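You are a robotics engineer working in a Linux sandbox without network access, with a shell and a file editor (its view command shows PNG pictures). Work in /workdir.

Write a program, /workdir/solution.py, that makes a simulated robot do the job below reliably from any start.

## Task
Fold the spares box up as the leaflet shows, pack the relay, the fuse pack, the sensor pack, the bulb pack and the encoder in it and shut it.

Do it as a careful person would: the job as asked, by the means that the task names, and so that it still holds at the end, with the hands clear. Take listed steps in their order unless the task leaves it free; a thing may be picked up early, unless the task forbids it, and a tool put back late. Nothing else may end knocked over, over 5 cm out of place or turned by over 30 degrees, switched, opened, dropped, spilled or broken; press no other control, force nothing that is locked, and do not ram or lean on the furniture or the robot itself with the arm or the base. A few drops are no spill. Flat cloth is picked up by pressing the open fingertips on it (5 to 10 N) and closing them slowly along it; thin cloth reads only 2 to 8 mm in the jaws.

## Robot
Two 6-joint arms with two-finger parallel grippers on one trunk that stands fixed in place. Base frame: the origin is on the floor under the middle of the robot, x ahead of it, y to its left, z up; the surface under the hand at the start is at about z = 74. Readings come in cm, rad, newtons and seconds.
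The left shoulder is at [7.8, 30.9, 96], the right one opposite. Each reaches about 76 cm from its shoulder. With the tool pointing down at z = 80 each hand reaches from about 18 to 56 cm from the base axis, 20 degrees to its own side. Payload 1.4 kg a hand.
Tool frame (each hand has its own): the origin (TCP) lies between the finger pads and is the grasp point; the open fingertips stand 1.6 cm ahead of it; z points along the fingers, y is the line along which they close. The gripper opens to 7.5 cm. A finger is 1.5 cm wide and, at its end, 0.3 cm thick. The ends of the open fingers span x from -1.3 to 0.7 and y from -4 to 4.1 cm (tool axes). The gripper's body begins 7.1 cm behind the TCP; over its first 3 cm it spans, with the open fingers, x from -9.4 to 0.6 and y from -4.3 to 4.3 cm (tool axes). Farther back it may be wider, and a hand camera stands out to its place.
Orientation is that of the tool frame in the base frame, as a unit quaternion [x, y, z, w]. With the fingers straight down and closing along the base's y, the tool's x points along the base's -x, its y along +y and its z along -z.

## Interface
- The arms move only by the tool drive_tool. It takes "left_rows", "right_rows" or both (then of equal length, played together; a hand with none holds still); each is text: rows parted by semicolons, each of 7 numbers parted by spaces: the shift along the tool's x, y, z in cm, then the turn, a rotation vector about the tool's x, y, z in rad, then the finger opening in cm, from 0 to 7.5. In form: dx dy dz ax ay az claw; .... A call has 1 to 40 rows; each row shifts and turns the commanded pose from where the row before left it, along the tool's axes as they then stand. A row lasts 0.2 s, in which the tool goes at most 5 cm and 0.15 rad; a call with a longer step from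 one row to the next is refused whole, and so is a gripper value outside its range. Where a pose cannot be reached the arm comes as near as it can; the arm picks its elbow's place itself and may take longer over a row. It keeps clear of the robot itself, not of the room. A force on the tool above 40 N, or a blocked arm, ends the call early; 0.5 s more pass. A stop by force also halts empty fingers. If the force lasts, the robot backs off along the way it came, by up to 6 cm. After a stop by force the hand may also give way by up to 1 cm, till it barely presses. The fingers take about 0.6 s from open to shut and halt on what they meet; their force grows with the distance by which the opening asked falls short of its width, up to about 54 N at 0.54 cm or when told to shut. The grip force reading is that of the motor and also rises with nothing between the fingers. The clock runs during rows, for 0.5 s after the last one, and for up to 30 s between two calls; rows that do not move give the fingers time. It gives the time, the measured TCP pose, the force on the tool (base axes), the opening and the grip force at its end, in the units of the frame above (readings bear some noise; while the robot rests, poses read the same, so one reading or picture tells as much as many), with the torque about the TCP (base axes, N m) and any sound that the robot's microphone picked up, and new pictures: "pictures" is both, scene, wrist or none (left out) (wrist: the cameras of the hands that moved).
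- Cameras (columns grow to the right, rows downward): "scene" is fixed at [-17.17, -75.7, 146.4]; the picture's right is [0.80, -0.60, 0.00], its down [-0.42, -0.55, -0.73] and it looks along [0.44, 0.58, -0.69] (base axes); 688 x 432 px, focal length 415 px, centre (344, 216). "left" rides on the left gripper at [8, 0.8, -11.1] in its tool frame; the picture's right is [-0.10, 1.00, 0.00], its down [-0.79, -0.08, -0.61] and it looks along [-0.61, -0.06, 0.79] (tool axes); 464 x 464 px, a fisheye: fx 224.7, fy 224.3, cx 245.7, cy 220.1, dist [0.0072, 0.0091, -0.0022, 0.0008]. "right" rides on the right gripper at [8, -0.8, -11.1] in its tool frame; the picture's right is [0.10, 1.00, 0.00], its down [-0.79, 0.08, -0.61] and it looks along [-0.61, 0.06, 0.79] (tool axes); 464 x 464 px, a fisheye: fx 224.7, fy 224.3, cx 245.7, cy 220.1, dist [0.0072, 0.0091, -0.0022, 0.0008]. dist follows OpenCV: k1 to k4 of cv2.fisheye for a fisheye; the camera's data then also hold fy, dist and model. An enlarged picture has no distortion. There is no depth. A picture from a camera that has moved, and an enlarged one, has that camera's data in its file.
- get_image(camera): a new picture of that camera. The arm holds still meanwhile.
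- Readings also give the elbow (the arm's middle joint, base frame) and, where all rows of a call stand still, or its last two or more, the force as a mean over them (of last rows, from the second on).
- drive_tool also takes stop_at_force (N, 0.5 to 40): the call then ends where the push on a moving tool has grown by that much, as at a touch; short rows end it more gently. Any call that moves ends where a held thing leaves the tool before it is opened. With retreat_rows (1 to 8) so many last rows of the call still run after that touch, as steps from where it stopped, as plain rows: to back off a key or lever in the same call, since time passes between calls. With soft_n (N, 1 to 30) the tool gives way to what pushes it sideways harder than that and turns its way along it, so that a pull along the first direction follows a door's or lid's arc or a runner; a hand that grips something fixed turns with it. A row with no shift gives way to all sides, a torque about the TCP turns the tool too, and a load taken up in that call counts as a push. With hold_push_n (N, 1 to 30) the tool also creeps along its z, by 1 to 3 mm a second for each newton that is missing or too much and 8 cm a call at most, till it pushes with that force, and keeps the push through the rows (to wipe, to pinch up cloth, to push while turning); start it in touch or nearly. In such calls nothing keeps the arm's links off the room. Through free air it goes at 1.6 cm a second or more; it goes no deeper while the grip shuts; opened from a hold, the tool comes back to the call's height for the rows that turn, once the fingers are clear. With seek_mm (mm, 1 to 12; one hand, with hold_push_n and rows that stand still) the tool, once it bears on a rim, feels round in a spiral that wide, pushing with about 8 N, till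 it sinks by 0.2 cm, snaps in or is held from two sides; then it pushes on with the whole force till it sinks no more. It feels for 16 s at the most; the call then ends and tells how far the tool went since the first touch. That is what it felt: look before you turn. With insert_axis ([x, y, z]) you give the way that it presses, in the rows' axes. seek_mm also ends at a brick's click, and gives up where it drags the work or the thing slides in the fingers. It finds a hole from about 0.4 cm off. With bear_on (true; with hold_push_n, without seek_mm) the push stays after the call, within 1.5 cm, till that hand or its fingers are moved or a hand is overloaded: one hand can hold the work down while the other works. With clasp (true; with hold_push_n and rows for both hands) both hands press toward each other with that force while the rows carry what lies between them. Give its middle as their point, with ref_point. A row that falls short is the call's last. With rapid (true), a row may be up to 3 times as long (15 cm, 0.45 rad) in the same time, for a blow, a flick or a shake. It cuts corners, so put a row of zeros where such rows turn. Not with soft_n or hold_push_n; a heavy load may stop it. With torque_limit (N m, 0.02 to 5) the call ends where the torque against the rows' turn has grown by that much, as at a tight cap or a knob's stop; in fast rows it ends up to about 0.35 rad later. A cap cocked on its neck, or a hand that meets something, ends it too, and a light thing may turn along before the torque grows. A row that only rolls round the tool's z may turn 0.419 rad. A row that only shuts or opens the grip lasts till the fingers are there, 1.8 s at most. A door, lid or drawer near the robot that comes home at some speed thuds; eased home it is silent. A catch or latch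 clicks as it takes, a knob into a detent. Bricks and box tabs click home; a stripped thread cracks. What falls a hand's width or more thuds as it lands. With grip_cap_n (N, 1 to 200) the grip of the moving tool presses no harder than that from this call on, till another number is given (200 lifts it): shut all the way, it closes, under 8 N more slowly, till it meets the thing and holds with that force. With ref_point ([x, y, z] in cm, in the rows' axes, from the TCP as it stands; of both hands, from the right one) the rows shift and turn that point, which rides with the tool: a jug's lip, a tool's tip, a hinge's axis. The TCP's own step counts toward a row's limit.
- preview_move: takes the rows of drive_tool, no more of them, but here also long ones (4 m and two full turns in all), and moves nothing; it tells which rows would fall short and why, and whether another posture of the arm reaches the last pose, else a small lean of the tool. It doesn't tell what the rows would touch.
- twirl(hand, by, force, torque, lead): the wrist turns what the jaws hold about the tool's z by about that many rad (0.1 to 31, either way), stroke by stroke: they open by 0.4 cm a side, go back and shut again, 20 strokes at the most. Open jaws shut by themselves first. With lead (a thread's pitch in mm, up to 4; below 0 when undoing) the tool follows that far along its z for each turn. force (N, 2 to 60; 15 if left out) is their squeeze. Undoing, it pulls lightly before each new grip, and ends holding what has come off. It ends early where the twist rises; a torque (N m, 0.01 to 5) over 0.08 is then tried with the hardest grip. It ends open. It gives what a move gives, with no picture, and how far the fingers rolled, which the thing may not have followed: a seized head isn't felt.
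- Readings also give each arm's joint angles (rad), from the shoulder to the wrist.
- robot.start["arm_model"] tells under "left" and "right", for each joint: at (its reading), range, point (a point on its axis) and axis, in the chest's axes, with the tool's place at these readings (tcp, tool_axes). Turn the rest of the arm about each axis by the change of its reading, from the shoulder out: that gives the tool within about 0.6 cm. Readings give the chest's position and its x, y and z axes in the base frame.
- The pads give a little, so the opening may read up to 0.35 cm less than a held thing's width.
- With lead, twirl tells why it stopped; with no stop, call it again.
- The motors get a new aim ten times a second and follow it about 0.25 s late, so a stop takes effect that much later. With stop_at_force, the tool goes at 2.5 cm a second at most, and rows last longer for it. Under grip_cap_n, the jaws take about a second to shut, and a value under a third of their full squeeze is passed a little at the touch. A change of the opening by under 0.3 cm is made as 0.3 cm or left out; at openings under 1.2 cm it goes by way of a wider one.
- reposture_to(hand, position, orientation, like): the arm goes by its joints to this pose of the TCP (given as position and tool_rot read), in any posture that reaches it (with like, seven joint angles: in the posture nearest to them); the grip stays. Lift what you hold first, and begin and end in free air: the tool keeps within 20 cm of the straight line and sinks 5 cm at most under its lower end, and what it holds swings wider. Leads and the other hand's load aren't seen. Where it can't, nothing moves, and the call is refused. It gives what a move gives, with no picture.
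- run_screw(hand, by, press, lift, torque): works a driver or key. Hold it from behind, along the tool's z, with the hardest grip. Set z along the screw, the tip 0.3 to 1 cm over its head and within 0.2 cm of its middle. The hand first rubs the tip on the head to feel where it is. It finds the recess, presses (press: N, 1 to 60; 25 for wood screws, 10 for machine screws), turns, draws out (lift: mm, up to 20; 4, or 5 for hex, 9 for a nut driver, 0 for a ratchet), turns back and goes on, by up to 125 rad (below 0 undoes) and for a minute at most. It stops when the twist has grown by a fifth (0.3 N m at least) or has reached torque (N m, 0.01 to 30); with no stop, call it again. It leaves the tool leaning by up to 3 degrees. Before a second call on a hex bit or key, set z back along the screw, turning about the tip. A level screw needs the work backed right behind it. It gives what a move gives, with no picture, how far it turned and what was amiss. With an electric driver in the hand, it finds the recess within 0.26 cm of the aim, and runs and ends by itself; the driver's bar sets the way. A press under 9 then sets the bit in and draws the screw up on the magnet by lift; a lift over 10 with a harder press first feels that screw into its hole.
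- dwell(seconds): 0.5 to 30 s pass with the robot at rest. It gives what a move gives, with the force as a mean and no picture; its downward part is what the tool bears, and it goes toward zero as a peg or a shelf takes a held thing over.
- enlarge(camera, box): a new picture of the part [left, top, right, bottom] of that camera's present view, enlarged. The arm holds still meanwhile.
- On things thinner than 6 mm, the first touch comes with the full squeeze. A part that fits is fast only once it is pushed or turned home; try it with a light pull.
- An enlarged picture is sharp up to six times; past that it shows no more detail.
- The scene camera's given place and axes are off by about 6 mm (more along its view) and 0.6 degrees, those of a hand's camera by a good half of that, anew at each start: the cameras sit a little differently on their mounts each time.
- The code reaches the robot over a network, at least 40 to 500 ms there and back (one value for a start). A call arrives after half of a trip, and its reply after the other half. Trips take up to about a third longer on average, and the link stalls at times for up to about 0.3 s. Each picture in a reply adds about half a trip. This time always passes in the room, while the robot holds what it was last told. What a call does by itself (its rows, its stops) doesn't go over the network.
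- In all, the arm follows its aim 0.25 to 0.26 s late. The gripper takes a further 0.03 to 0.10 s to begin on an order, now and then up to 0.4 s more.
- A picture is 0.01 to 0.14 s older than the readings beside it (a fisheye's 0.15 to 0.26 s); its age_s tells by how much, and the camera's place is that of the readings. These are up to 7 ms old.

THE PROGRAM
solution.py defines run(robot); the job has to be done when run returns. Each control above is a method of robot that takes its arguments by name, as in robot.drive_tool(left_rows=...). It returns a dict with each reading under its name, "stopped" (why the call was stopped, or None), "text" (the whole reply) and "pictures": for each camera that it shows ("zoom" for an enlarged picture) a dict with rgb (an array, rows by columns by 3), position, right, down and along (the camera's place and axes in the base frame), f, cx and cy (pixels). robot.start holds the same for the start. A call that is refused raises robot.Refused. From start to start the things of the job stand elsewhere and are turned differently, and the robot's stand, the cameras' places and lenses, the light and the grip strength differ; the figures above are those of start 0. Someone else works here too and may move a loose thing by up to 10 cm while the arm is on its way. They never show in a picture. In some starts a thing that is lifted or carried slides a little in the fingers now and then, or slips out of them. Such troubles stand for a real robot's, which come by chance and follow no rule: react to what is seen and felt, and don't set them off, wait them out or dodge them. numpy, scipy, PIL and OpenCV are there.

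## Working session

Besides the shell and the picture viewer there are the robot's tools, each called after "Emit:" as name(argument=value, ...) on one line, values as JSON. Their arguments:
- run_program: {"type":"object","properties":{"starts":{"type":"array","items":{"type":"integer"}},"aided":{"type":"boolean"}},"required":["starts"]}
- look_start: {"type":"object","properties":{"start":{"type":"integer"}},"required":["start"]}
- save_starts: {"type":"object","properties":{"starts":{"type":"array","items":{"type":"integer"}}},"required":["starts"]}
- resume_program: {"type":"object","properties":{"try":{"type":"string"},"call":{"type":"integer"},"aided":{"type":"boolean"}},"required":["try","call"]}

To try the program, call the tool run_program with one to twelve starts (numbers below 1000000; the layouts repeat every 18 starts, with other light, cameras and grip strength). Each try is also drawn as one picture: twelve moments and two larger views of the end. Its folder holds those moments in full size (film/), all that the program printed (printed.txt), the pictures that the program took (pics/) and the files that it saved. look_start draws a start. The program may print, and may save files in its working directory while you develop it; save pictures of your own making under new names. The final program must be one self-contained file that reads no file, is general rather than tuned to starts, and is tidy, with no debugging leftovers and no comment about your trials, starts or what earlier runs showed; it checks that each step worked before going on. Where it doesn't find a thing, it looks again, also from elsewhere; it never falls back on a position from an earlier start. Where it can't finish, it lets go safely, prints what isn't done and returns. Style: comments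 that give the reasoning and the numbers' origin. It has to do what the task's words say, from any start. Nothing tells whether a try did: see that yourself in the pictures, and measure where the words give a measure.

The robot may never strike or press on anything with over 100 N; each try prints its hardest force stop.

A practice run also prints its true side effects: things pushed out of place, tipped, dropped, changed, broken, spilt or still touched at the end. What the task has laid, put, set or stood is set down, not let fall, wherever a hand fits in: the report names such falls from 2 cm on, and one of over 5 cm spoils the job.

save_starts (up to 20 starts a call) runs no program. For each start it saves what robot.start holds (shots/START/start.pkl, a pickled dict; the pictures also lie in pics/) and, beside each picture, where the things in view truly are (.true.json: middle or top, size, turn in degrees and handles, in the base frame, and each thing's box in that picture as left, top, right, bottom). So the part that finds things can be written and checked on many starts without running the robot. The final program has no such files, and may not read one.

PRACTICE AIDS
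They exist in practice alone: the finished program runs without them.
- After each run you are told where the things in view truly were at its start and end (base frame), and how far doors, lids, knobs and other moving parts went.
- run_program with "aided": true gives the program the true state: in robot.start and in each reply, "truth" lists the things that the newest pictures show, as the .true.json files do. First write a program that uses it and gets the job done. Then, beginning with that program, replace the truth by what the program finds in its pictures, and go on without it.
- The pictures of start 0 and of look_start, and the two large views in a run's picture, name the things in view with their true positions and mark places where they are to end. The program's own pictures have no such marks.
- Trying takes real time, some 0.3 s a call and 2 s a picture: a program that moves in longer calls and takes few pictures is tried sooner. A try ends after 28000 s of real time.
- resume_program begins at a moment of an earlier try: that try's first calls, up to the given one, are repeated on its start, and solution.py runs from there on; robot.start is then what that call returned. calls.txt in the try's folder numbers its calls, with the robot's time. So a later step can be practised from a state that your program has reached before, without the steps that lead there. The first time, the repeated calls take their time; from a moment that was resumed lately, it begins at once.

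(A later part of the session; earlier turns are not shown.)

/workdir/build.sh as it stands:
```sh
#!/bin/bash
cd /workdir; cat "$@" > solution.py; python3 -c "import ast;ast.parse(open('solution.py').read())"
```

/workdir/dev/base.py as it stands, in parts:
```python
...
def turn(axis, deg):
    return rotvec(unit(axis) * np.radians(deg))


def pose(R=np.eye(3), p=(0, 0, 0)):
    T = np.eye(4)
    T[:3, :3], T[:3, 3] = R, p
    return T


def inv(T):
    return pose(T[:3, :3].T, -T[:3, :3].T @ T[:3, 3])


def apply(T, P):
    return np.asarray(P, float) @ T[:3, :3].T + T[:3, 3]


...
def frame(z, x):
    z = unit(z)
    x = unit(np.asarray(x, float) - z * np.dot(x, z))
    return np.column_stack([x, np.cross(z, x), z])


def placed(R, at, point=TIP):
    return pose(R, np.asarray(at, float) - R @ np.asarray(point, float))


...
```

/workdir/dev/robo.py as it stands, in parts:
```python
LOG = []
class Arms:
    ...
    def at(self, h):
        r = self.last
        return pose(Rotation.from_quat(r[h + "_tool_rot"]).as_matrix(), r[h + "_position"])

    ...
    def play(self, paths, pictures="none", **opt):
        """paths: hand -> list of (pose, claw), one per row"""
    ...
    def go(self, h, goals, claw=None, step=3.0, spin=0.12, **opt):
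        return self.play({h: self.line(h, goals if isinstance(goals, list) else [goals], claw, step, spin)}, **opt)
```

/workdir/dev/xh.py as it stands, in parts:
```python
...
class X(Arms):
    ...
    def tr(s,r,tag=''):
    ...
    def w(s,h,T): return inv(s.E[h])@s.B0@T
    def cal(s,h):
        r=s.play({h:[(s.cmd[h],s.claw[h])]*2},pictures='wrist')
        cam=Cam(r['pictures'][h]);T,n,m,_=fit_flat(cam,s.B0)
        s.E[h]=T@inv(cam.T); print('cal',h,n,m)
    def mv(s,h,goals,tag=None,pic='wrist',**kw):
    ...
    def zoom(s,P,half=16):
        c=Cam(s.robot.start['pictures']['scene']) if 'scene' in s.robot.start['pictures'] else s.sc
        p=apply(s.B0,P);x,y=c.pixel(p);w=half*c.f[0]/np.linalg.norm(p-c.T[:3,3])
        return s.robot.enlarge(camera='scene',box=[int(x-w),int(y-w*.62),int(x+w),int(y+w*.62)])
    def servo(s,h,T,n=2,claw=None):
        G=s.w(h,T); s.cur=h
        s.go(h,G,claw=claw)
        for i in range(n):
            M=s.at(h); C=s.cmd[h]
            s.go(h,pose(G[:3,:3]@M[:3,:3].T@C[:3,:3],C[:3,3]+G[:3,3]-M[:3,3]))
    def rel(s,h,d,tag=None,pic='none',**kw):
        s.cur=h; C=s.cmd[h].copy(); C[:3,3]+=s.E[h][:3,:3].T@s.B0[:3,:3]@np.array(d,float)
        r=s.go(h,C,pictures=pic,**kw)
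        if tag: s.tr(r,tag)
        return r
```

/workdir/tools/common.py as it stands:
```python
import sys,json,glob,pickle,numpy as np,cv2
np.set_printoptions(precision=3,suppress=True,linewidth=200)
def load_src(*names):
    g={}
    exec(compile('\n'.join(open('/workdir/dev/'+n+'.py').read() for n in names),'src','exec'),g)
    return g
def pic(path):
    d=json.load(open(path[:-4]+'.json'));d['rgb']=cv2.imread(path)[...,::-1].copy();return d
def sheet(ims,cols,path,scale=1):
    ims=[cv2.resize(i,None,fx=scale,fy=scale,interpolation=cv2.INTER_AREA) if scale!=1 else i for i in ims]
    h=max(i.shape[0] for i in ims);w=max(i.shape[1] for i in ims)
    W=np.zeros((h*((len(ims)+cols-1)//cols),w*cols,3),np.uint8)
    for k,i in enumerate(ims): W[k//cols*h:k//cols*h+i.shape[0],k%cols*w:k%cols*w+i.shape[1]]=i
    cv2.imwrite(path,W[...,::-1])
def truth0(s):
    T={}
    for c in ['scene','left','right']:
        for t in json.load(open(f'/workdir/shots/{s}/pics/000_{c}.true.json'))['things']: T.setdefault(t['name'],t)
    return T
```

Emit:
run_program(starts=[6], aided=true)

```text
start 6: the program ran to its end; ended at 43 s after 35 calls; force stops 0; side effects: none; picture: runs/009_start6/film.png
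truly, at the start (base frame, cm): spares box middle [41.3, -9.2, 74.1], turned -175.0 degrees; relay middle [25.2, 11.3, 75.1], turned -124.0 degrees; spares box inside top [41.4, -9.4, 74.3], turned -175.0 degrees; fuse pack middle [32.4, 21.8, 74.9], turned -107.0 degrees; sensor pack middle [41.8, 17.6, 75.1], turned -118.0 degrees; bulb pack middle [64.5, 19.7, 75.0], turned 35.0 degrees; encoder middle [33.7, 14.4, 75.2], turned -2.0 degrees; spares box right side middle [29.3, -10.2, 74.1], turned to 0.0 degrees (shut 90.0, open 0.0); processor fan middle [30.1, 31.0, 74.7], turned -90.0 degrees; processor middle [41.1, 28.2, 76.0], turned -90.0 degrees; spares box right back ear middle [30.2, -20.7, 74.1], turned to 0.0 degrees (shut 90.0, open 0.0); spares box right front ear middle [28.4, 0.5, 74.1], turned to -0.0 degrees (shut 90.0, open 0.0); spares box back wall middle [42.2, -19.7, 74.1], turned to -0.0 degrees (shut 90.0, open 0.0); red memory module middle [40.4, 39.2, 76.4], turned -90.0 degrees; coin cell middle [47.1, 28.2, 76.0], turned -90.0 degrees; spares box front wall middle [40.4, 1.3, 74.1], turned to -0.0 degrees (shut 90.0, open 0.0)
truly, at the end (base frame, cm): spares box middle [42.6, -9.3, 74.1], turned -175.0 degrees; relay middle [25.2, 11.3, 75.1], turned -124.0 degrees; spares box inside top [42.7, -9.5, 74.3], turned -175.0 degrees; fuse pack middle [32.4, 21.8, 74.9], turned -107.0 degrees; sensor pack middle [41.8, 17.6, 75.1], turned -118.0 degrees; bulb pack middle [64.5, 19.7, 75.0], turned 35.0 degrees; encoder middle [33.7, 14.4, 75.2], turned -2.0 degrees; spares box right side middle [30.6, -10.3, 74.3], turned to 3.2 degrees (shut 90.0, open 0.0); spares box right back ear middle [31.5, -20.8, 74.3], turned to 0.2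 degrees (shut 90.0, open 0.0); spares box right front ear middle [29.8, 0.4, 74.3], turned to 0.1 degrees (shut 90.0, open 0.0); spares box back wall middle [43.5, -19.9, 74.2], turned to 0.0 degrees (shut 90.0, open 0.0); spares box front wall middle [41.8, 1.2, 74.2], turned to 0.4 degrees (shut 90.0, open 0.0); spares box right lid wing middle [33.3, -31.1, 74.2], turned to 0.0 degrees (shut 90.0, open 0.0); spares box wall top middle [41.6, 4.0, 74.2], turned to -0.0 degrees (shut 90.0, open 0.0); processor fan middle [30.1, 31.0, 74.7], turned -90.0 degrees; processor middle [41.1, 28.2, 76.0], turned -90.0 degrees
truly, parts that move: spares box right side turns from 90 (shut) to 0 (open) degrees: 0 at the start, 0 to 10.8 on the way, 3.2 at the end; spares box right back ear turns from 90 (shut) to 0 (open) degrees: 0 at the start, 0 to 0.2 on the way, 0.2 at the end; spares box right front ear turns from 90 (shut) to 0 (open) degrees: -0 at the start, -0 to 0.1 on the way, 0.1 at the end; spares box back wall turns from 90 (shut) to 0 (open) degrees: -0 at the start, -0 to 0.2 on the way, 0 at the end; spares box front wall turns from 90 (shut) to 0 (open) degrees: -0 at the start, -0 to 0.4 on the way, 0.4 at the end; spares box right lid wing turns from 90 (shut) to 0 (open) degrees: 0 at the start, 0 to 0 on the way, 0 at the end; spares box wall top turns from 90 (shut) to 0 (open) degrees: -0 at the start, -0 to -0 on the way, -0 at the end; spares box inner wall turns from 90 (shut) to 0 (open) degrees: 0 at the start, 0 to 0 on the way, -0 at the end
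0 start {'b': (41.3, -9.2, -175)} 
cal right 165 0.11607613870319569
8 down {'b': (41.3, -9.2, -175)} r tip[14.93  1.96 -0.1 ] F[-3. -1. 16.] op7.49
9 close {'b': (41.3, -9.2, -175)} r tip[14.87  1.92 -0.1 ] F[ 0. -0. 14.] op6.73
11 tilt {'b': (41.7, -9.2, -175)} r tip[14.49  1.98  1.75] F[-6. -4.  9.] op5.02
13 release {'b': (41.9, -9.3, -175)} r tip[15.85  2.33  4.74] F[ 2.  1. -4.] op7.49
18 down {'b': (41.9, -9.3, -175)} r tip[14.96  2.09 -0.2 ] F[-3. -3. 24.] op7.49
19 close {'b': (41.9, -9.3, -175)} r tip[14.97  2.08 -0.19] F[ 0.  1. 25.] op6.70
20 tilt {'b': (42.1, -9.2, -175), 'sideR': 2.7} r tip[14.25  2.24  1.62] F[-5. -2. 14.] op4.95
23 release {'b': (42.2, -9.3, -175), 'sideR': 2.8} r tip[15.18  2.29  3.73] F[ 5.  5. -2.] op7.46
28 down {'b': (42.2, -9.3, -175), 'sideR': 2.8} r tip[15.05  2.09 -0.21] F[-4. -4. 25.] op7.46
29 close {'b': (42.2, -9.3, -175), 'sideR': 2.8} r tip[14.99  2.15 -0.2 ] F[-2. -1. 24.] op6.70
30 tilt {'b': (42.2, -9.3, -175), 'sideR': 10.8} r tip[14.55  2.16  0.57] F[-6.  0. 17.] op5.71
32 release {'b': (42.3, -9.3, -175), 'sideR': 4.3} r tip[15.56  2.49  2.64] F[ 2.  3. -2.] op7.49
36 down {'b': (42.3, -9.3, -175), 'sideR': 4.3} r tip[14.98  2.12 -0.22] F[-3. -4. 24.] op7.49
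38 close {'b': (42.3, -9.3, -175), 'sideR': 4.3} r tip[15.01  2.09 -0.18] F[-1. -0. 23.] op6.70
40 tilt {'b': (42.5, -9.2, -175), 'sideR': 3.2} r tip[14.24  2.23  1.58] F[-6. -2. 13.] op5.02
42 release {'b': (42.6, -9.3, -175), 'sideR': 3.2} r tip[15.34  2.37  3.78] F[-1.  0. -3.] op7.46
```

```bash
cd /workdir; ls runs/009_start6/pics | grep png | tr '\n' ' '; python3 - <<'E'
import sys;sys.path.insert(0,'tools')
from common import *
f=sorted(glob.glob('runs/009_start6/pics/*zoom.png'));g=sorted(glob.glob('runs/009_start6/pics/*right.png'))
c=lambda p:cv2.resize(pic(p)['rgb'][160:250,180:324],None,fx=4.77,fy=4.77,interpolation=cv2.INTER_CUBIC)
sheet([pic(f[0])['rgb'],c(g[9]),c(g[11]),c(g[12])],2,'/tmp/a.png')
E
```

```text
000_left.png 000_right.png 000_scene.png 002_right.png 008_right.png 009_right.png 012_right.png 018_right.png 019_right.png 022_right.png 028_right.png 029_right.png 030_zoom.png 032_right.png 038_right.png 039_right.png 042_right.png 
```

View /tmp/a.png

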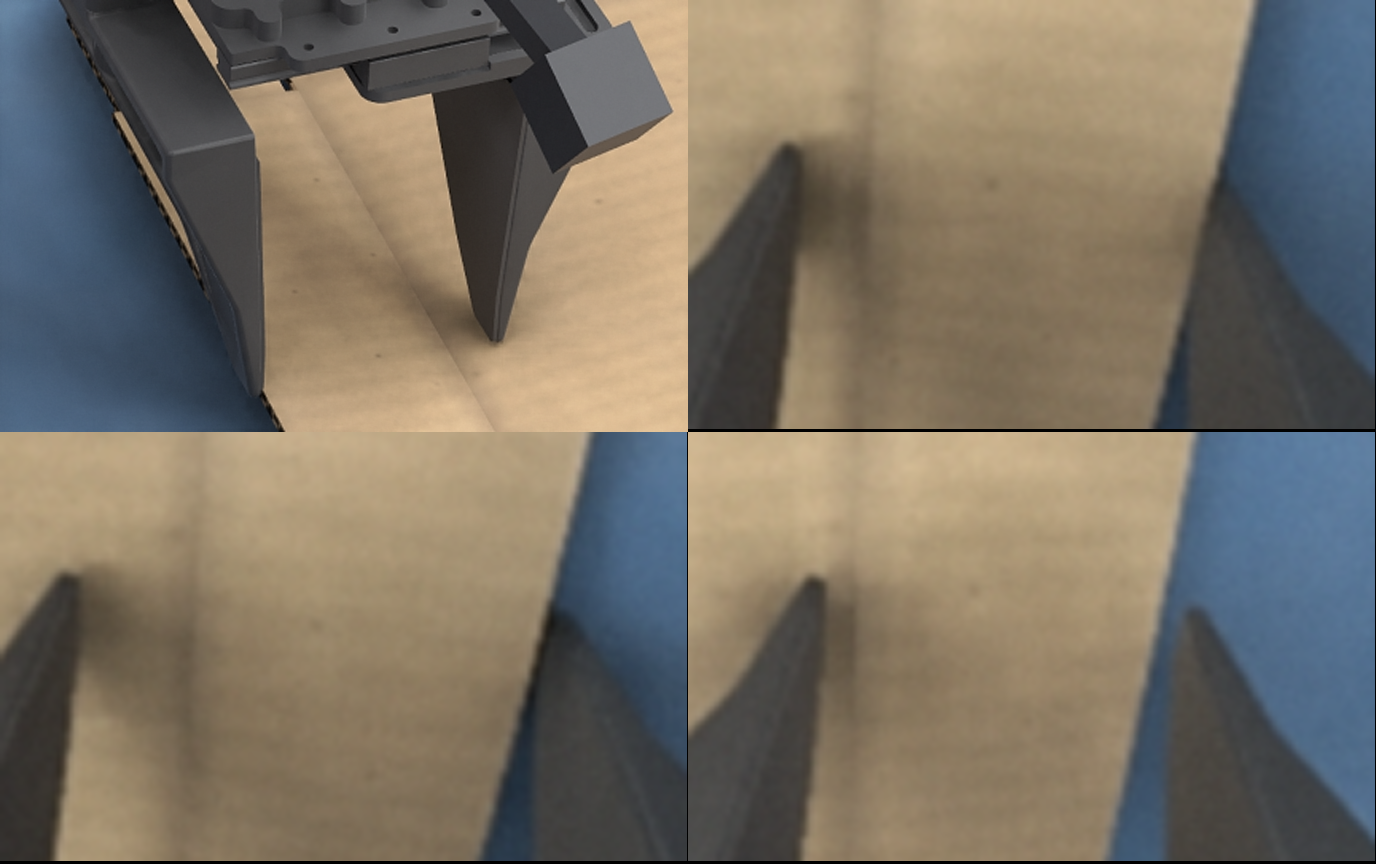

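```bash
cd /workdir; cat > dev/e3.py <<'E'

def run(robot):
    A=X(robot);A.B0=A.B.copy()
    h='right'
    R0=frame([0,0,-1],[0,1,0])
    Rw=lambda lam: turn([0,1,0],lam)@R0
    outer=lambda op: np.array([0,op/2,1.6]); inner=lambda op: np.array([0,-op/2,1.6])
    V=2
    lean=lambda: round(float(np.degrees(np.arcsin(-(inv(A.B)@A.E[h]@A.at(h))[2,1]))),1)
    A.mv(h,placed(Rw(8),[15.3,V,7],outer(7.5)),claw=7.5);A.cal(h)
    for n,(op0,tops) in enumerate(((7.5,(8,16,24,32)),(7.5,(12,24,34)),(6.5,(12,24,34)),(6.5,(12,24,34)))):
        A.B0=A.B.copy(); A.pt=outer(op0)
        a=np.radians(A.ang['sideR']); e=9.65+4.83*np.cos(a)+.15*np.sin(a)
        u=e+.5 if n<2 else 9.2+op0
        A.mv(h,placed(Rw(2),[u,V,3+4.8*np.sin(a)],outer(op0)),claw=op0,grip_cap_n=200)
        A.servo(h,placed(Rw(2),[u,V,1],outer(op0)),1)
        A.rel(h,[0,0,-3.0],'down',step=.7);print('lean',lean())
        op=op0-1.0 if n<2 else e-9.3
        C=inv(A.B0)@A.E[h]@A.cmd[h]
        path=[(A.w(h,pose(C[:3,:3],C[:3,3]+[(op0-op)*(.5 if n<2 else -.5)*t,0,0])),op0+(op-op0)*t) for t in (.33,.66,1)]
        A.pt=outer(op)
        A.tr(A.play({h:path},pictures='wrist'),'close');print('lean',lean())
        r=A.play({h:[(A.cmd[h],0)]*2},grip_cap_n=8);op=r[h+'_opening'];A.pt=outer(op);A.tr(r,'cap')
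        C=inv(A.B0)@A.E[h]@A.cmd[h]
        P=apply(inv(A.B0)@A.E[h]@A.at(h),inner(op)); P0=apply(C,inner(op))
        for top in tops:
            A.mv(h,[placed(turn([0,1,0],-top)@C[:3,:3],P0,inner(op))],'tilt%d'%top,step=.5,spin=.04)
        A.go(h,A.cmd[h],claw=7.5,grip_cap_n=200)
        A.rel(h,[0,0,5],'release',pic='wrist')
    pickle.dump(LOG,open('log.pkl','wb'))
E
./build.sh dev/base.py dev/robo.py dev/model.py dev/flat.py dev/xh.py dev/e3.py
```

```text
(no output)
```

Emit:
run_program(starts=[6], aided=true)

```text
start 6: the program ran to its end; ended at 85 s after 47 calls; force stops 1, the hardest at 40 N; side effects: none; picture: runs/010_start6/film.png
truly, at the start (base frame, cm): spares box middle [41.3, -9.2, 74.1], turned -175.0 degrees; relay middle [25.2, 11.3, 75.1], turned -124.0 degrees; spares box inside top [41.4, -9.4, 74.3], turned -175.0 degrees; fuse pack middle [32.4, 21.8, 74.9], turned -107.0 degrees; sensor pack middle [41.8, 17.6, 75.1], turned -118.0 degrees; bulb pack middle [64.5, 19.7, 75.0], turned 35.0 degrees; encoder middle [33.7, 14.4, 75.2], turned -2.0 degrees; spares box right side middle [29.3, -10.2, 74.1], turned to 0.0 degrees (shut 90.0, open 0.0); processor fan middle [30.1, 31.0, 74.7], turned -90.0 degrees; processor middle [41.1, 28.2, 76.0], turned -90.0 degrees; spares box right back ear middle [30.2, -20.7, 74.1], turned to 0.0 degrees (shut 90.0, open 0.0); spares box right front ear middle [28.4, 0.5, 74.1], turned to -0.0 degrees (shut 90.0, open 0.0); spares box back wall middle [42.2, -19.7, 74.1], turned to -0.0 degrees (shut 90.0, open 0.0); red memory module middle [40.4, 39.2, 76.4], turned -90.0 degrees; coin cell middle [47.1, 28.2, 76.0], turned -90.0 degrees; spares box front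 wall middle [40.4, 1.3, 74.1], turned to -0.0 degrees (shut 90.0, open 0.0)
truly, at the end (base frame, cm): spares box middle [42.1, -10.4, 74.1], turned -174.0 degrees; relay middle [25.2, 11.3, 75.1], turned -124.0 degrees; spares box inside top [42.1, -10.5, 74.3], turned -174.0 degrees; fuse pack middle [32.4, 21.8, 74.9], turned -107.0 degrees; sensor pack middle [41.8, 17.6, 75.1], turned -118.0 degrees; bulb pack middle [64.5, 19.7, 75.0], turned 35.0 degrees; encoder middle [33.7, 14.4, 75.2], turned -2.0 degrees; spares box right side middle [30.1, -11.6, 74.4], turned to 6.0 degrees (shut 90.0, open 0.0); spares box right back ear middle [31.1, -22.0, 74.4], turned to 0.1 degrees (shut 90.0, open 0.0); spares box right front ear middle [29.0, -0.9, 74.4], turned to 0.3 degrees (shut 90.0, open 0.0); spares box back wall middle [43.1, -20.9, 74.2], turned to 0.0 degrees (shut 90.0, open 0.0); spares box front wall middle [41.0, 0.2, 74.2], turned to 0.2 degrees (shut 90.0, open 0.0); spares box right lid wing middle [33.1, -32.3, 74.2], turned to 0.7 degrees (shut 90.0, open 0.0); processor fan middle [30.1, 31.0, 74.7], turned -90.0 degrees; spares box wall top middle [40.8, 2.9, 74.2], turned to -0.0 degrees (shut 90.0, open 0.0); processor middle [41.1, 28.2, 76.0], turned -90.0 degrees
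truly, parts that move: spares box right side turns from 90 (shut) to 0 (open) degrees: 0 at the start, 0 to 20.6 on the way, 6 at the end; spares box right back ear turns from 90 (shut) to 0 (open) degrees: 0 at the start, 0 to 0.1 on the way, 0.1 at the end; spares box right front ear turns from 90 (shut) to 0 (open) degrees: -0 at the start, -0 to 0.3 on the way, 0.3 at the end; spares box back wall turns from 90 (shut) to 0 (open) degrees: -0 at the start, -0 to 0.2 on the way, 0 at the end; spares box front wall turns from 90 (shut) to 0 (open) degrees: -0 at the start, -0 to 0.3 on the way, 0.2 at the end; spares box right lid wing turns from 90 (shut) to 0 (open) degrees: 0 at the start, 0 to 0.7 on the way, 0.7 at the end; spares box wall top turns from 90 (shut) to 0 (open) degrees: -0 at the start, -0 to -0 on the way, -0 at the end; spares box inner wall turns from 90 (shut) to 0 (open) degrees: 0 at the start, 0 to 0 on the way, -0 at the end
2.76  1.83  1.56] F[ 2. -0.  5.] op1.98
22 tilt32 {'b': (39.5, -9.2, -174), 'sideR': 1.5} r tip[12.19  2.04  1.68] F[-6. -4.  4.] op0.00
25 release {'b': (39.8, -9.4, -174), 'sideR': 1.5} r tip[13.55  1.71  5.75] F[ 2.  2. -0.] op7.49
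30 down {'b': (39.8, -9.4, -174), 'sideR': 1.6} r tip[15.06  2.22 -0.13] F[-6. -4. 23.] op7.49
lean 1.8
31 close {'b': (39.7, -9.4, -174), 'sideR': 2.0} r tip[14.61  2.26 -0.12] F[-2.  2. 21.] op6.53
lean 2.2
37 cap {'b': (39.8, -9.4, -174), 'sideR': 2.0} r tip[14.71  2.3  -0.12] F[-2.  1. 22.] op6.24
38 tilt12 {'b': (39.8, -9.4, -174), 'sideR': 14.5} r tip[14.7   2.36  0.91] F[-6. -2. 15.] op5.97
41 tilt24 {'b': (39.4, -9.3, -173), 'sideR': 6.4} r tip[13.61  2.2   1.9 ] F[2. 0. 8.] op3.99
43 tilt34 {'b': (38.8, -9.3, -173), 'sideR': 6.4} r tip[12.56  2.26  2.09] F[1. 0. 5.] op1.19
46 release {'b': (39.0, -9.5, -173), 'sideR': 6.4} r tip[13.88  1.84  5.8 ] F[ 4.  3. -3.] op7.46
50 down {'b': (39.0, -9.5, -173), 'sideR': 6.4} r tip[15.71  2.13 -0.08] F[-5. -4. 23.] op6.44
lean 2.1
52 close {'b': (38.7, -9.5, -173), 'sideR': 6.8} r tip[14.48  2.17 -0.05] F[-8. -2. 23.] op5.35
lean 1.9
57 cap {'b': (38.8, -9.5, -173), 'sideR': 6.7} r tip[14.64  2.17 -0.06] F[-8. -2. 22.] op5.35
59 tilt12 {'b': (38.8, -9.5, -173), 'sideR': 20.6} r tip[14.5   2.21  1.  ] F[-6. -1. 17.] op5.31
61 tilt24 {'b': (39.0, -9.5, -173), 'sideR': 6.9} r tip[14.33  2.22  1.86] F[-2.  1. 11.] op3.96
63 tilt34 {'b': (38.3, -9.5, -173), 'sideR': 5.1} r tip[13.1   2.26  1.65] F[-5. -2.  6.] op0.00
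66 release {'b': (39.2, -10.3, -174), 'sideR': 5.7} r tip[14.67  1.55  5.59] F[ 7.  5. -3.] op7.49
71 down {'b': (39.2, -10.3, -174), 'sideR': 5.7} r tip[15.7   2.08 -0.08] F[-5. -3. 25.] op6.50
lean 2.2
STOPPED stopped in row 3 (right hand): the force on the tool passed its limit at 40 N (the readings are from after the stop); the commanded pose is now the measured one
72 close {'b': (39.0, -10.3, -174), 'sideR': 7.2} r tip[14.77  2.29  0.22] F[0. 1. 1.] op5.15
lean 1.9
76 cap {'b': (41.1, -9.9, -173, 74.3, 1), 'sideR': 1.0} r tip[14.5   2.28  0.38] F[-1.  1.  2.] op0.07
78 tilt12 {'b': (41.2, -9.9, -173), 'sideR': 1.7} r tip[14.66  2.34  0.46] F[-6. -4.  3.] op0.07
80 tilt24 {'b': (41.2, -9.9, -173), 'sideR': 2.5} r tip[14.63  2.34  0.53] F[-5. -2.  3.] op0.07
82 tilt34 {'b': (41.2, -9.9, -173), 'sideR': 2.9} r tip[14.59  2.33  0.56] F[-8. -4.  4.] op0.07
84 release {'b': (42.1, -10.4, -174), 'sideR': 6.0, 'wingR': 0.7} r tip[15.68  1.64  4.83] F[ 1.  2. -3.] op7.49
```

```bash
cd /workdir; head -14 $(ls -d runs/*/ | tail -1)printed.txt
```

```text
0 start {'b': (41.3, -9.2, -175)} 
cal right 166 0.1292580732085131
8 down {'b': (41.3, -9.2, -175)} r tip[15.    1.96 -0.17] F[-5. -3. 20.] op7.49
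lean 2.1
10 close {'b': (41.3, -9.2, -175)} r tip[14.62  1.87 -0.17] F[-1. -0. 19.] op6.57
lean 2.2
15 cap {'b': (41.3, -9.2, -175)} r tip[14.66  1.88 -0.17] F[-2. -0. 19.] op6.57
17 tilt8 {'b': (41.4, -9.2, -175), 'sideR': 9.1} r tip[14.76  1.94  0.51] F[-7.  0. 14.] op6.27
19 tilt16 {'b': (41.1, -9.2, -175), 'sideR': 1.5} r tip[13.96  1.92  1.21] F[-4. -3. 12.] op4.75
21 tilt24 {'b': (40.3, -9.1, -174), 'sideR': 1.5} r tip[12.76  1.83  1.56] F[ 2. -0.  5.] op1.98
22 tilt32 {'b': (39.5, -9.2, -174), 'sideR': 1.5} r tip[12.19  2.04  1.68] F[-6. -4.  4.] op0.00
25 release {'b': (39.8, -9.4, -174), 'sideR': 1.5} r tip[13.55  1.71  5.75] F[ 2.  2. -0.] op7.49
30 down {'b': (39.8, -9.4, -174), 'sideR': 1.6} r tip[15.06  2.22 -0.13] F[-6. -4. 23.] op7.49
lean 1.8
```

```bash
cd /workdir; cat > dev/e5.py <<'E'

R0=frame([0,0,-1],[0,1,0])
Rw=lambda lam: turn([0,1,0],lam)@R0
outer=lambda op: np.array([0,op/2,1.6]); inner=lambda op: np.array([0,-op/2,1.6])
def straddle(A,h,V,tops,cap):
    op0=7.5
    A.B0=A.B.copy(); A.pt=outer(op0);u=15.0
    A.mv(h,placed(Rw(2),[u,V,3],outer(op0)),claw=op0,grip_cap_n=200)
    A.servo(h,placed(Rw(2),[u,V,1],outer(op0)),1)
    A.rel(h,[0,0,-3.0],step=.7)
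    op=op0-1.0
    C=inv(A.B0)@A.E[h]@A.cmd[h]
    A.play({h:[(A.w(h,pose(C[:3,:3],C[:3,3]+[(op0-op)*.5*t,0,0])),op0+(op-op0)*t) for t in (.33,.66,1)]})
    C=inv(A.B0)@A.E[h]@A.cmd[h]
    P0=apply(C,inner(op));A.claw[h]=0
    for top in tops:
        A.mv(h,[placed(turn([0,1,0],-top)@C[:3,:3],P0-[0,0,top/20],inner(op))],'tilt%d'%top,step=.5,spin=.04,grip_cap_n=cap)
    A.go(h,A.cmd[h],claw=7.5,grip_cap_n=200)
    A.rel(h,[0,0,5],'release',pic='wrist')
def run(robot):
    A=X(robot);A.B0=A.B.copy()
    h='right';V=2
    Rh=frame([0,0.55,-0.83],[0.3,-1,0])
    A.mv('left',[placed(Rh,[0,-16,18]),placed(Rh,[-3,-10,9])],claw=0);A.cal('left')
    A.mv(h,placed(Rw(8),[15.3,V,7],outer(7.5)),claw=7.5);A.cal(h)
    straddle(A,h,V,(7,14),13)
    straddle(A,h,V,(8,16,22),13)
    A.B0=A.B.copy()
    A.mv('left',[placed(Rh,[-3,-5,2])])
    A.mv('left',[placed(Rh,[-2.5,-7,-4.5])],'hold',step=1)
    A.B0=A.B.copy()
    OP=4.5;pad=outer(OP);A.pt=pad
    A.mv(h,placed(Rw(28),[15.5,V,3],pad),claw=OP)
    A.servo(h,placed(Rw(28),[15.2,V,1.0],pad),1)
    A.rel(h,[0,0,-.9],'down',step=.5)
    A.mv(h,placed(Rw(28),[12.5,V,0.2],pad),'wedge',step=.5)
    lo=20
    for top in (45,70,90,110,130,150):
        arc=lambda a,r=2.5: placed(Rw(np.interp(a,[30,90,150],[28,5,-22])),[9.65+r*np.cos(np.radians(a))-.6,V,max(.3,r*np.sin(np.radians(a)))+.2],pad)
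        A.mv(h,[arc(a) for a in range(lo,top+1,5)],'to%d'%top,step=.6)
        A.mv(h,[placed(Rw(20),[14.3,V,1.0],pad)],'release',step=1)
    A.tr(robot.dwell(seconds=20));A.tr(robot.get_image(camera='right'),'later')
    A.zoom([10,0,2],14)
    pickle.dump(LOG,open('log.pkl','wb'))
E
./build.sh dev/base.py dev/robo.py dev/model.py dev/flat.py dev/xh.py dev/e5.py
```

```text
(no output)
```

Emit:
run_program(starts=[6], aided=true)

```text
start 6: the program ran to its end; ended at 100 s after 45 calls; force stops 0; side effects: none; picture: runs/011_start6/film.png
truly, at the start (base frame, cm): spares box middle [41.3, -9.2, 74.1], turned -175.0 degrees; relay middle [25.2, 11.3, 75.1], turned -124.0 degrees; spares box inside top [41.4, -9.4, 74.3], turned -175.0 degrees; fuse pack middle [32.4, 21.8, 74.9], turned -107.0 degrees; sensor pack middle [41.8, 17.6, 75.1], turned -118.0 degrees; bulb pack middle [64.5, 19.7, 75.0], turned 35.0 degrees; encoder middle [33.7, 14.4, 75.2], turned -2.0 degrees; spares box right side middle [29.3, -10.2, 74.1], turned to 0.0 degrees (shut 90.0, open 0.0); processor fan middle [30.1, 31.0, 74.7], turned -90.0 degrees; processor middle [41.1, 28.2, 76.0], turned -90.0 degrees; spares box right back ear middle [30.2, -20.7, 74.1], turned to 0.0 degrees (shut 90.0, open 0.0); spares box right front ear middle [28.4, 0.5, 74.1], turned to -0.0 degrees (shut 90.0, open 0.0); spares box back wall middle [42.2, -19.7, 74.1], turned to -0.0 degrees (shut 90.0, open 0.0); red memory module middle [40.4, 39.2, 76.4], turned -90.0 degrees; coin cell middle [47.1, 28.2, 76.0], turned -90.0 degrees; spares box front wall middle [40.4, 1.3, 74.1], turned to -0.0 degrees (shut 90.0, open 0.0)
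truly, at the end (base frame, cm): spares box middle [43.2, -9.6, 74.1], turned -178.0 degrees; relay middle [25.2, 11.3, 75.1], turned -124.0 degrees; spares box inside top [43.2, -9.8, 74.3], turned -178.0 degrees; fuse pack middle [32.4, 21.8, 74.9], turned -107.0 degrees; sensor pack middle [41.8, 17.6, 75.1], turned -118.0 degrees; bulb pack middle [64.5, 19.7, 75.0], turned 35.0 degrees; encoder middle [33.7, 14.4, 75.2], turned -2.0 degrees; spares box right side middle [31.1, -10.0, 74.4], turned to 5.4 degrees (shut 90.0, open 0.0); spares box right back ear middle [31.5, -20.6, 74.4], turned to 0.0 degrees (shut 90.0, open 0.0); spares box wall top middle [42.7, 3.7, 74.2], turned to -0.0 degrees (shut 90.0, open 0.0); spares box front wall middle [42.8, 1.0, 74.2], turned to 0.2 degrees (shut 90.0, open 0.0); spares box inner wall middle [42.6, 6.4, 74.2], turned to -0.0 degrees (shut 90.0, open 0.0); spares box right front ear middle [30.7, 0.7, 74.4], turned to 0.0 degrees (shut 90.0, open 0.0); spares box left front ear middle [54.8, 1.6, 74.2], turned to 0.2 degrees (shut 90.0, open 0.0); spares box back wall middle [43.6, -20.2, 74.2], turned to 0.1 degrees (shut 90.0, open 0.0); spares box left side middle [55.2, -9.1, 74.2], turned to 0.0 degrees (shut 90.0, open 0.0)
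truly, parts that move: spares box right side turns from 90 (shut) to 0 (open) degrees: 0 at the start, 0 to 19.9 on the way, 5.4 at the end; spares box right back ear turns from 90 (shut) to 0 (open) degrees: 0 at the start, 0 to 0.1 on the way, 0 at the end; spares box right front ear turns from 90 (shut) to 0 (open) degrees: -0 at the start, -0 to -0 on the way, 0 at the end; spares box back wall turns from 90 (shut) to 0 (open) degrees: -0 at the start, -0 to 0.1 on the way, 0.1 at the end; spares box front wall turns from 90 (shut) to 0 (open) degrees: -0 at the start, -0 to 0.3 on the way, 0.2 at the end; spares box wall top turns from 90 (shut) to 0 (open) degrees: -0 at the start, -0 to -0 on the way, -0 at the end; spares box inner wall turns from 90 (shut) to 0 (open) degrees: 0 at the start, 0 to 0 on the way, -0 at the end; spares box left front ear turns from 90 (shut) to 0 (open) degrees: -0 at the start, -0 to 0.2 on the way, 0.2 at the end
9.2, -175), 'sideR': 7.6} r tip[15.25  1.94  0.42] F[-7. -1. 17.] op6.34
17 tilt14 {'b': (41.5, -9.2, -175), 'sideR': 17.6} r tip[15.12  1.96  1.2 ] F[-6. -1. 16.] op6.20
19 release {'b': (41.5, -9.2, -175), 'sideR': 1.6} r tip[15.76  2.3   3.12] F[ 1.  2. -4.] op7.49
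26 tilt8 {'b': (41.5, -9.2, -175), 'sideR': 9.4} r tip[15.29  2.15  0.49] F[-4.  2. 15.] op6.07
28 tilt16 {'b': (41.5, -9.2, -175), 'sideR': 19.9} r tip[15.18  2.18  1.41] F[-6. -1. 15.] op5.87
29 tilt22 {'b': (41.4, -9.2, -175), 'sideR': 6.3} r tip[14.68  2.17  1.73] F[-4. -3. 14.] op4.06
STOPPED stopped in row 2 (left hand): the arm was blocked (arm near the other arm); the commanded pose is now the measured one
32 release {'b': (41.6, -9.3, -175), 'sideR': 6.3} r tip[16.16  2.57  3.11] F[-1. -0.  0.] op7.49
34 hold {'b': (41.6, -9.3, -175), 'sideR': 6.3} l tip[ -6.57 -12.64   8.11] F[ 2. -2.  4.] op0.00
STOPPED stopped in row 1 (left hand): the arm was blocked (arm near the other arm); the commanded pose is now the measured one
39 down {'b': (41.6, -9.3, -175), 'sideR': 6.3} r tip[14.96  1.71  0.57] F[ 0. -1.  2.] op4.49
40 wedge {'b': (43.4, -9.4, -176), 'sideR': 6.3} r tip[14.54  2.07  0.32] F[-4. -2.  2.] op4.49
43 to45 {'b': (44.6, -9.5, -176), 'sideR': 6.4} r tip[14.17  2.06  1.53] F[-0.  3. -5.] op4.49
44 release {'b': (44.6, -9.5, -176), 'sideR': 6.4} r tip[17.17  2.04  0.9 ] F[ 2.  2. -2.] op4.49
48 to70 {'b': (44.6, -9.5, -176), 'sideR': 6.4} r tip[12.94  1.72  2.79] F[-5. -5.  2.] op4.49
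49 release {'b': (44.6, -9.5, -176), 'sideR': 6.4} r tip[17.28  1.92  0.9 ] F[ 3.  4. -3.] op4.49
54 to90 {'b': (44.6, -9.5, -176), 'sideR': 6.4} r tip[12.09  1.65  2.92] F[-6. -5.  1.] op4.49
55 release {'b': (44.6, -9.5, -176), 'sideR': 6.4} r tip[17.33  1.94  0.8 ] F[ 3.  2. -1.] op4.49
61 to110 {'b': (44.6, -9.5, -176), 'sideR': 6.4} r tip[11.55  1.75  2.87] F[-4. -2.  0.] op4.49
63 release {'b': (44.6, -9.5, -176), 'sideR': 6.4} r tip[17.59  1.93  0.34] F[ 2.  6. -2.] op4.49
68 to130 {'b': (44.6, -9.5, -176), 'sideR': 6.4} r tip[11.54  1.76  2.84] F[-5. -2.  1.] op4.49
70 release {'b': (44.6, -9.5, -176), 'sideR': 6.4} r tip[17.27  1.7   0.43] F[3. 1. 1.] op4.49
77 to150 {'b': (44.6, -9.5, -176), 'sideR': 6.4} r tip[11.67  1.77  2.75] F[-4. -3.  2.] op4.49
79 release {'b': (43.2, -9.6, -178), 'sideR': 5.4} r tip[15.29  1.83  0.41] F[ 2. -2.  5.] op4.49
100  {'b': (43.2, -9.6, -178), 'sideR': 5.4} r tip[15.29  1.83  0.41] F[ 1. -1.  5.] op4.49
0 later {'b': (43.2, -9.6, -178), 'sideR': 5.4}
```

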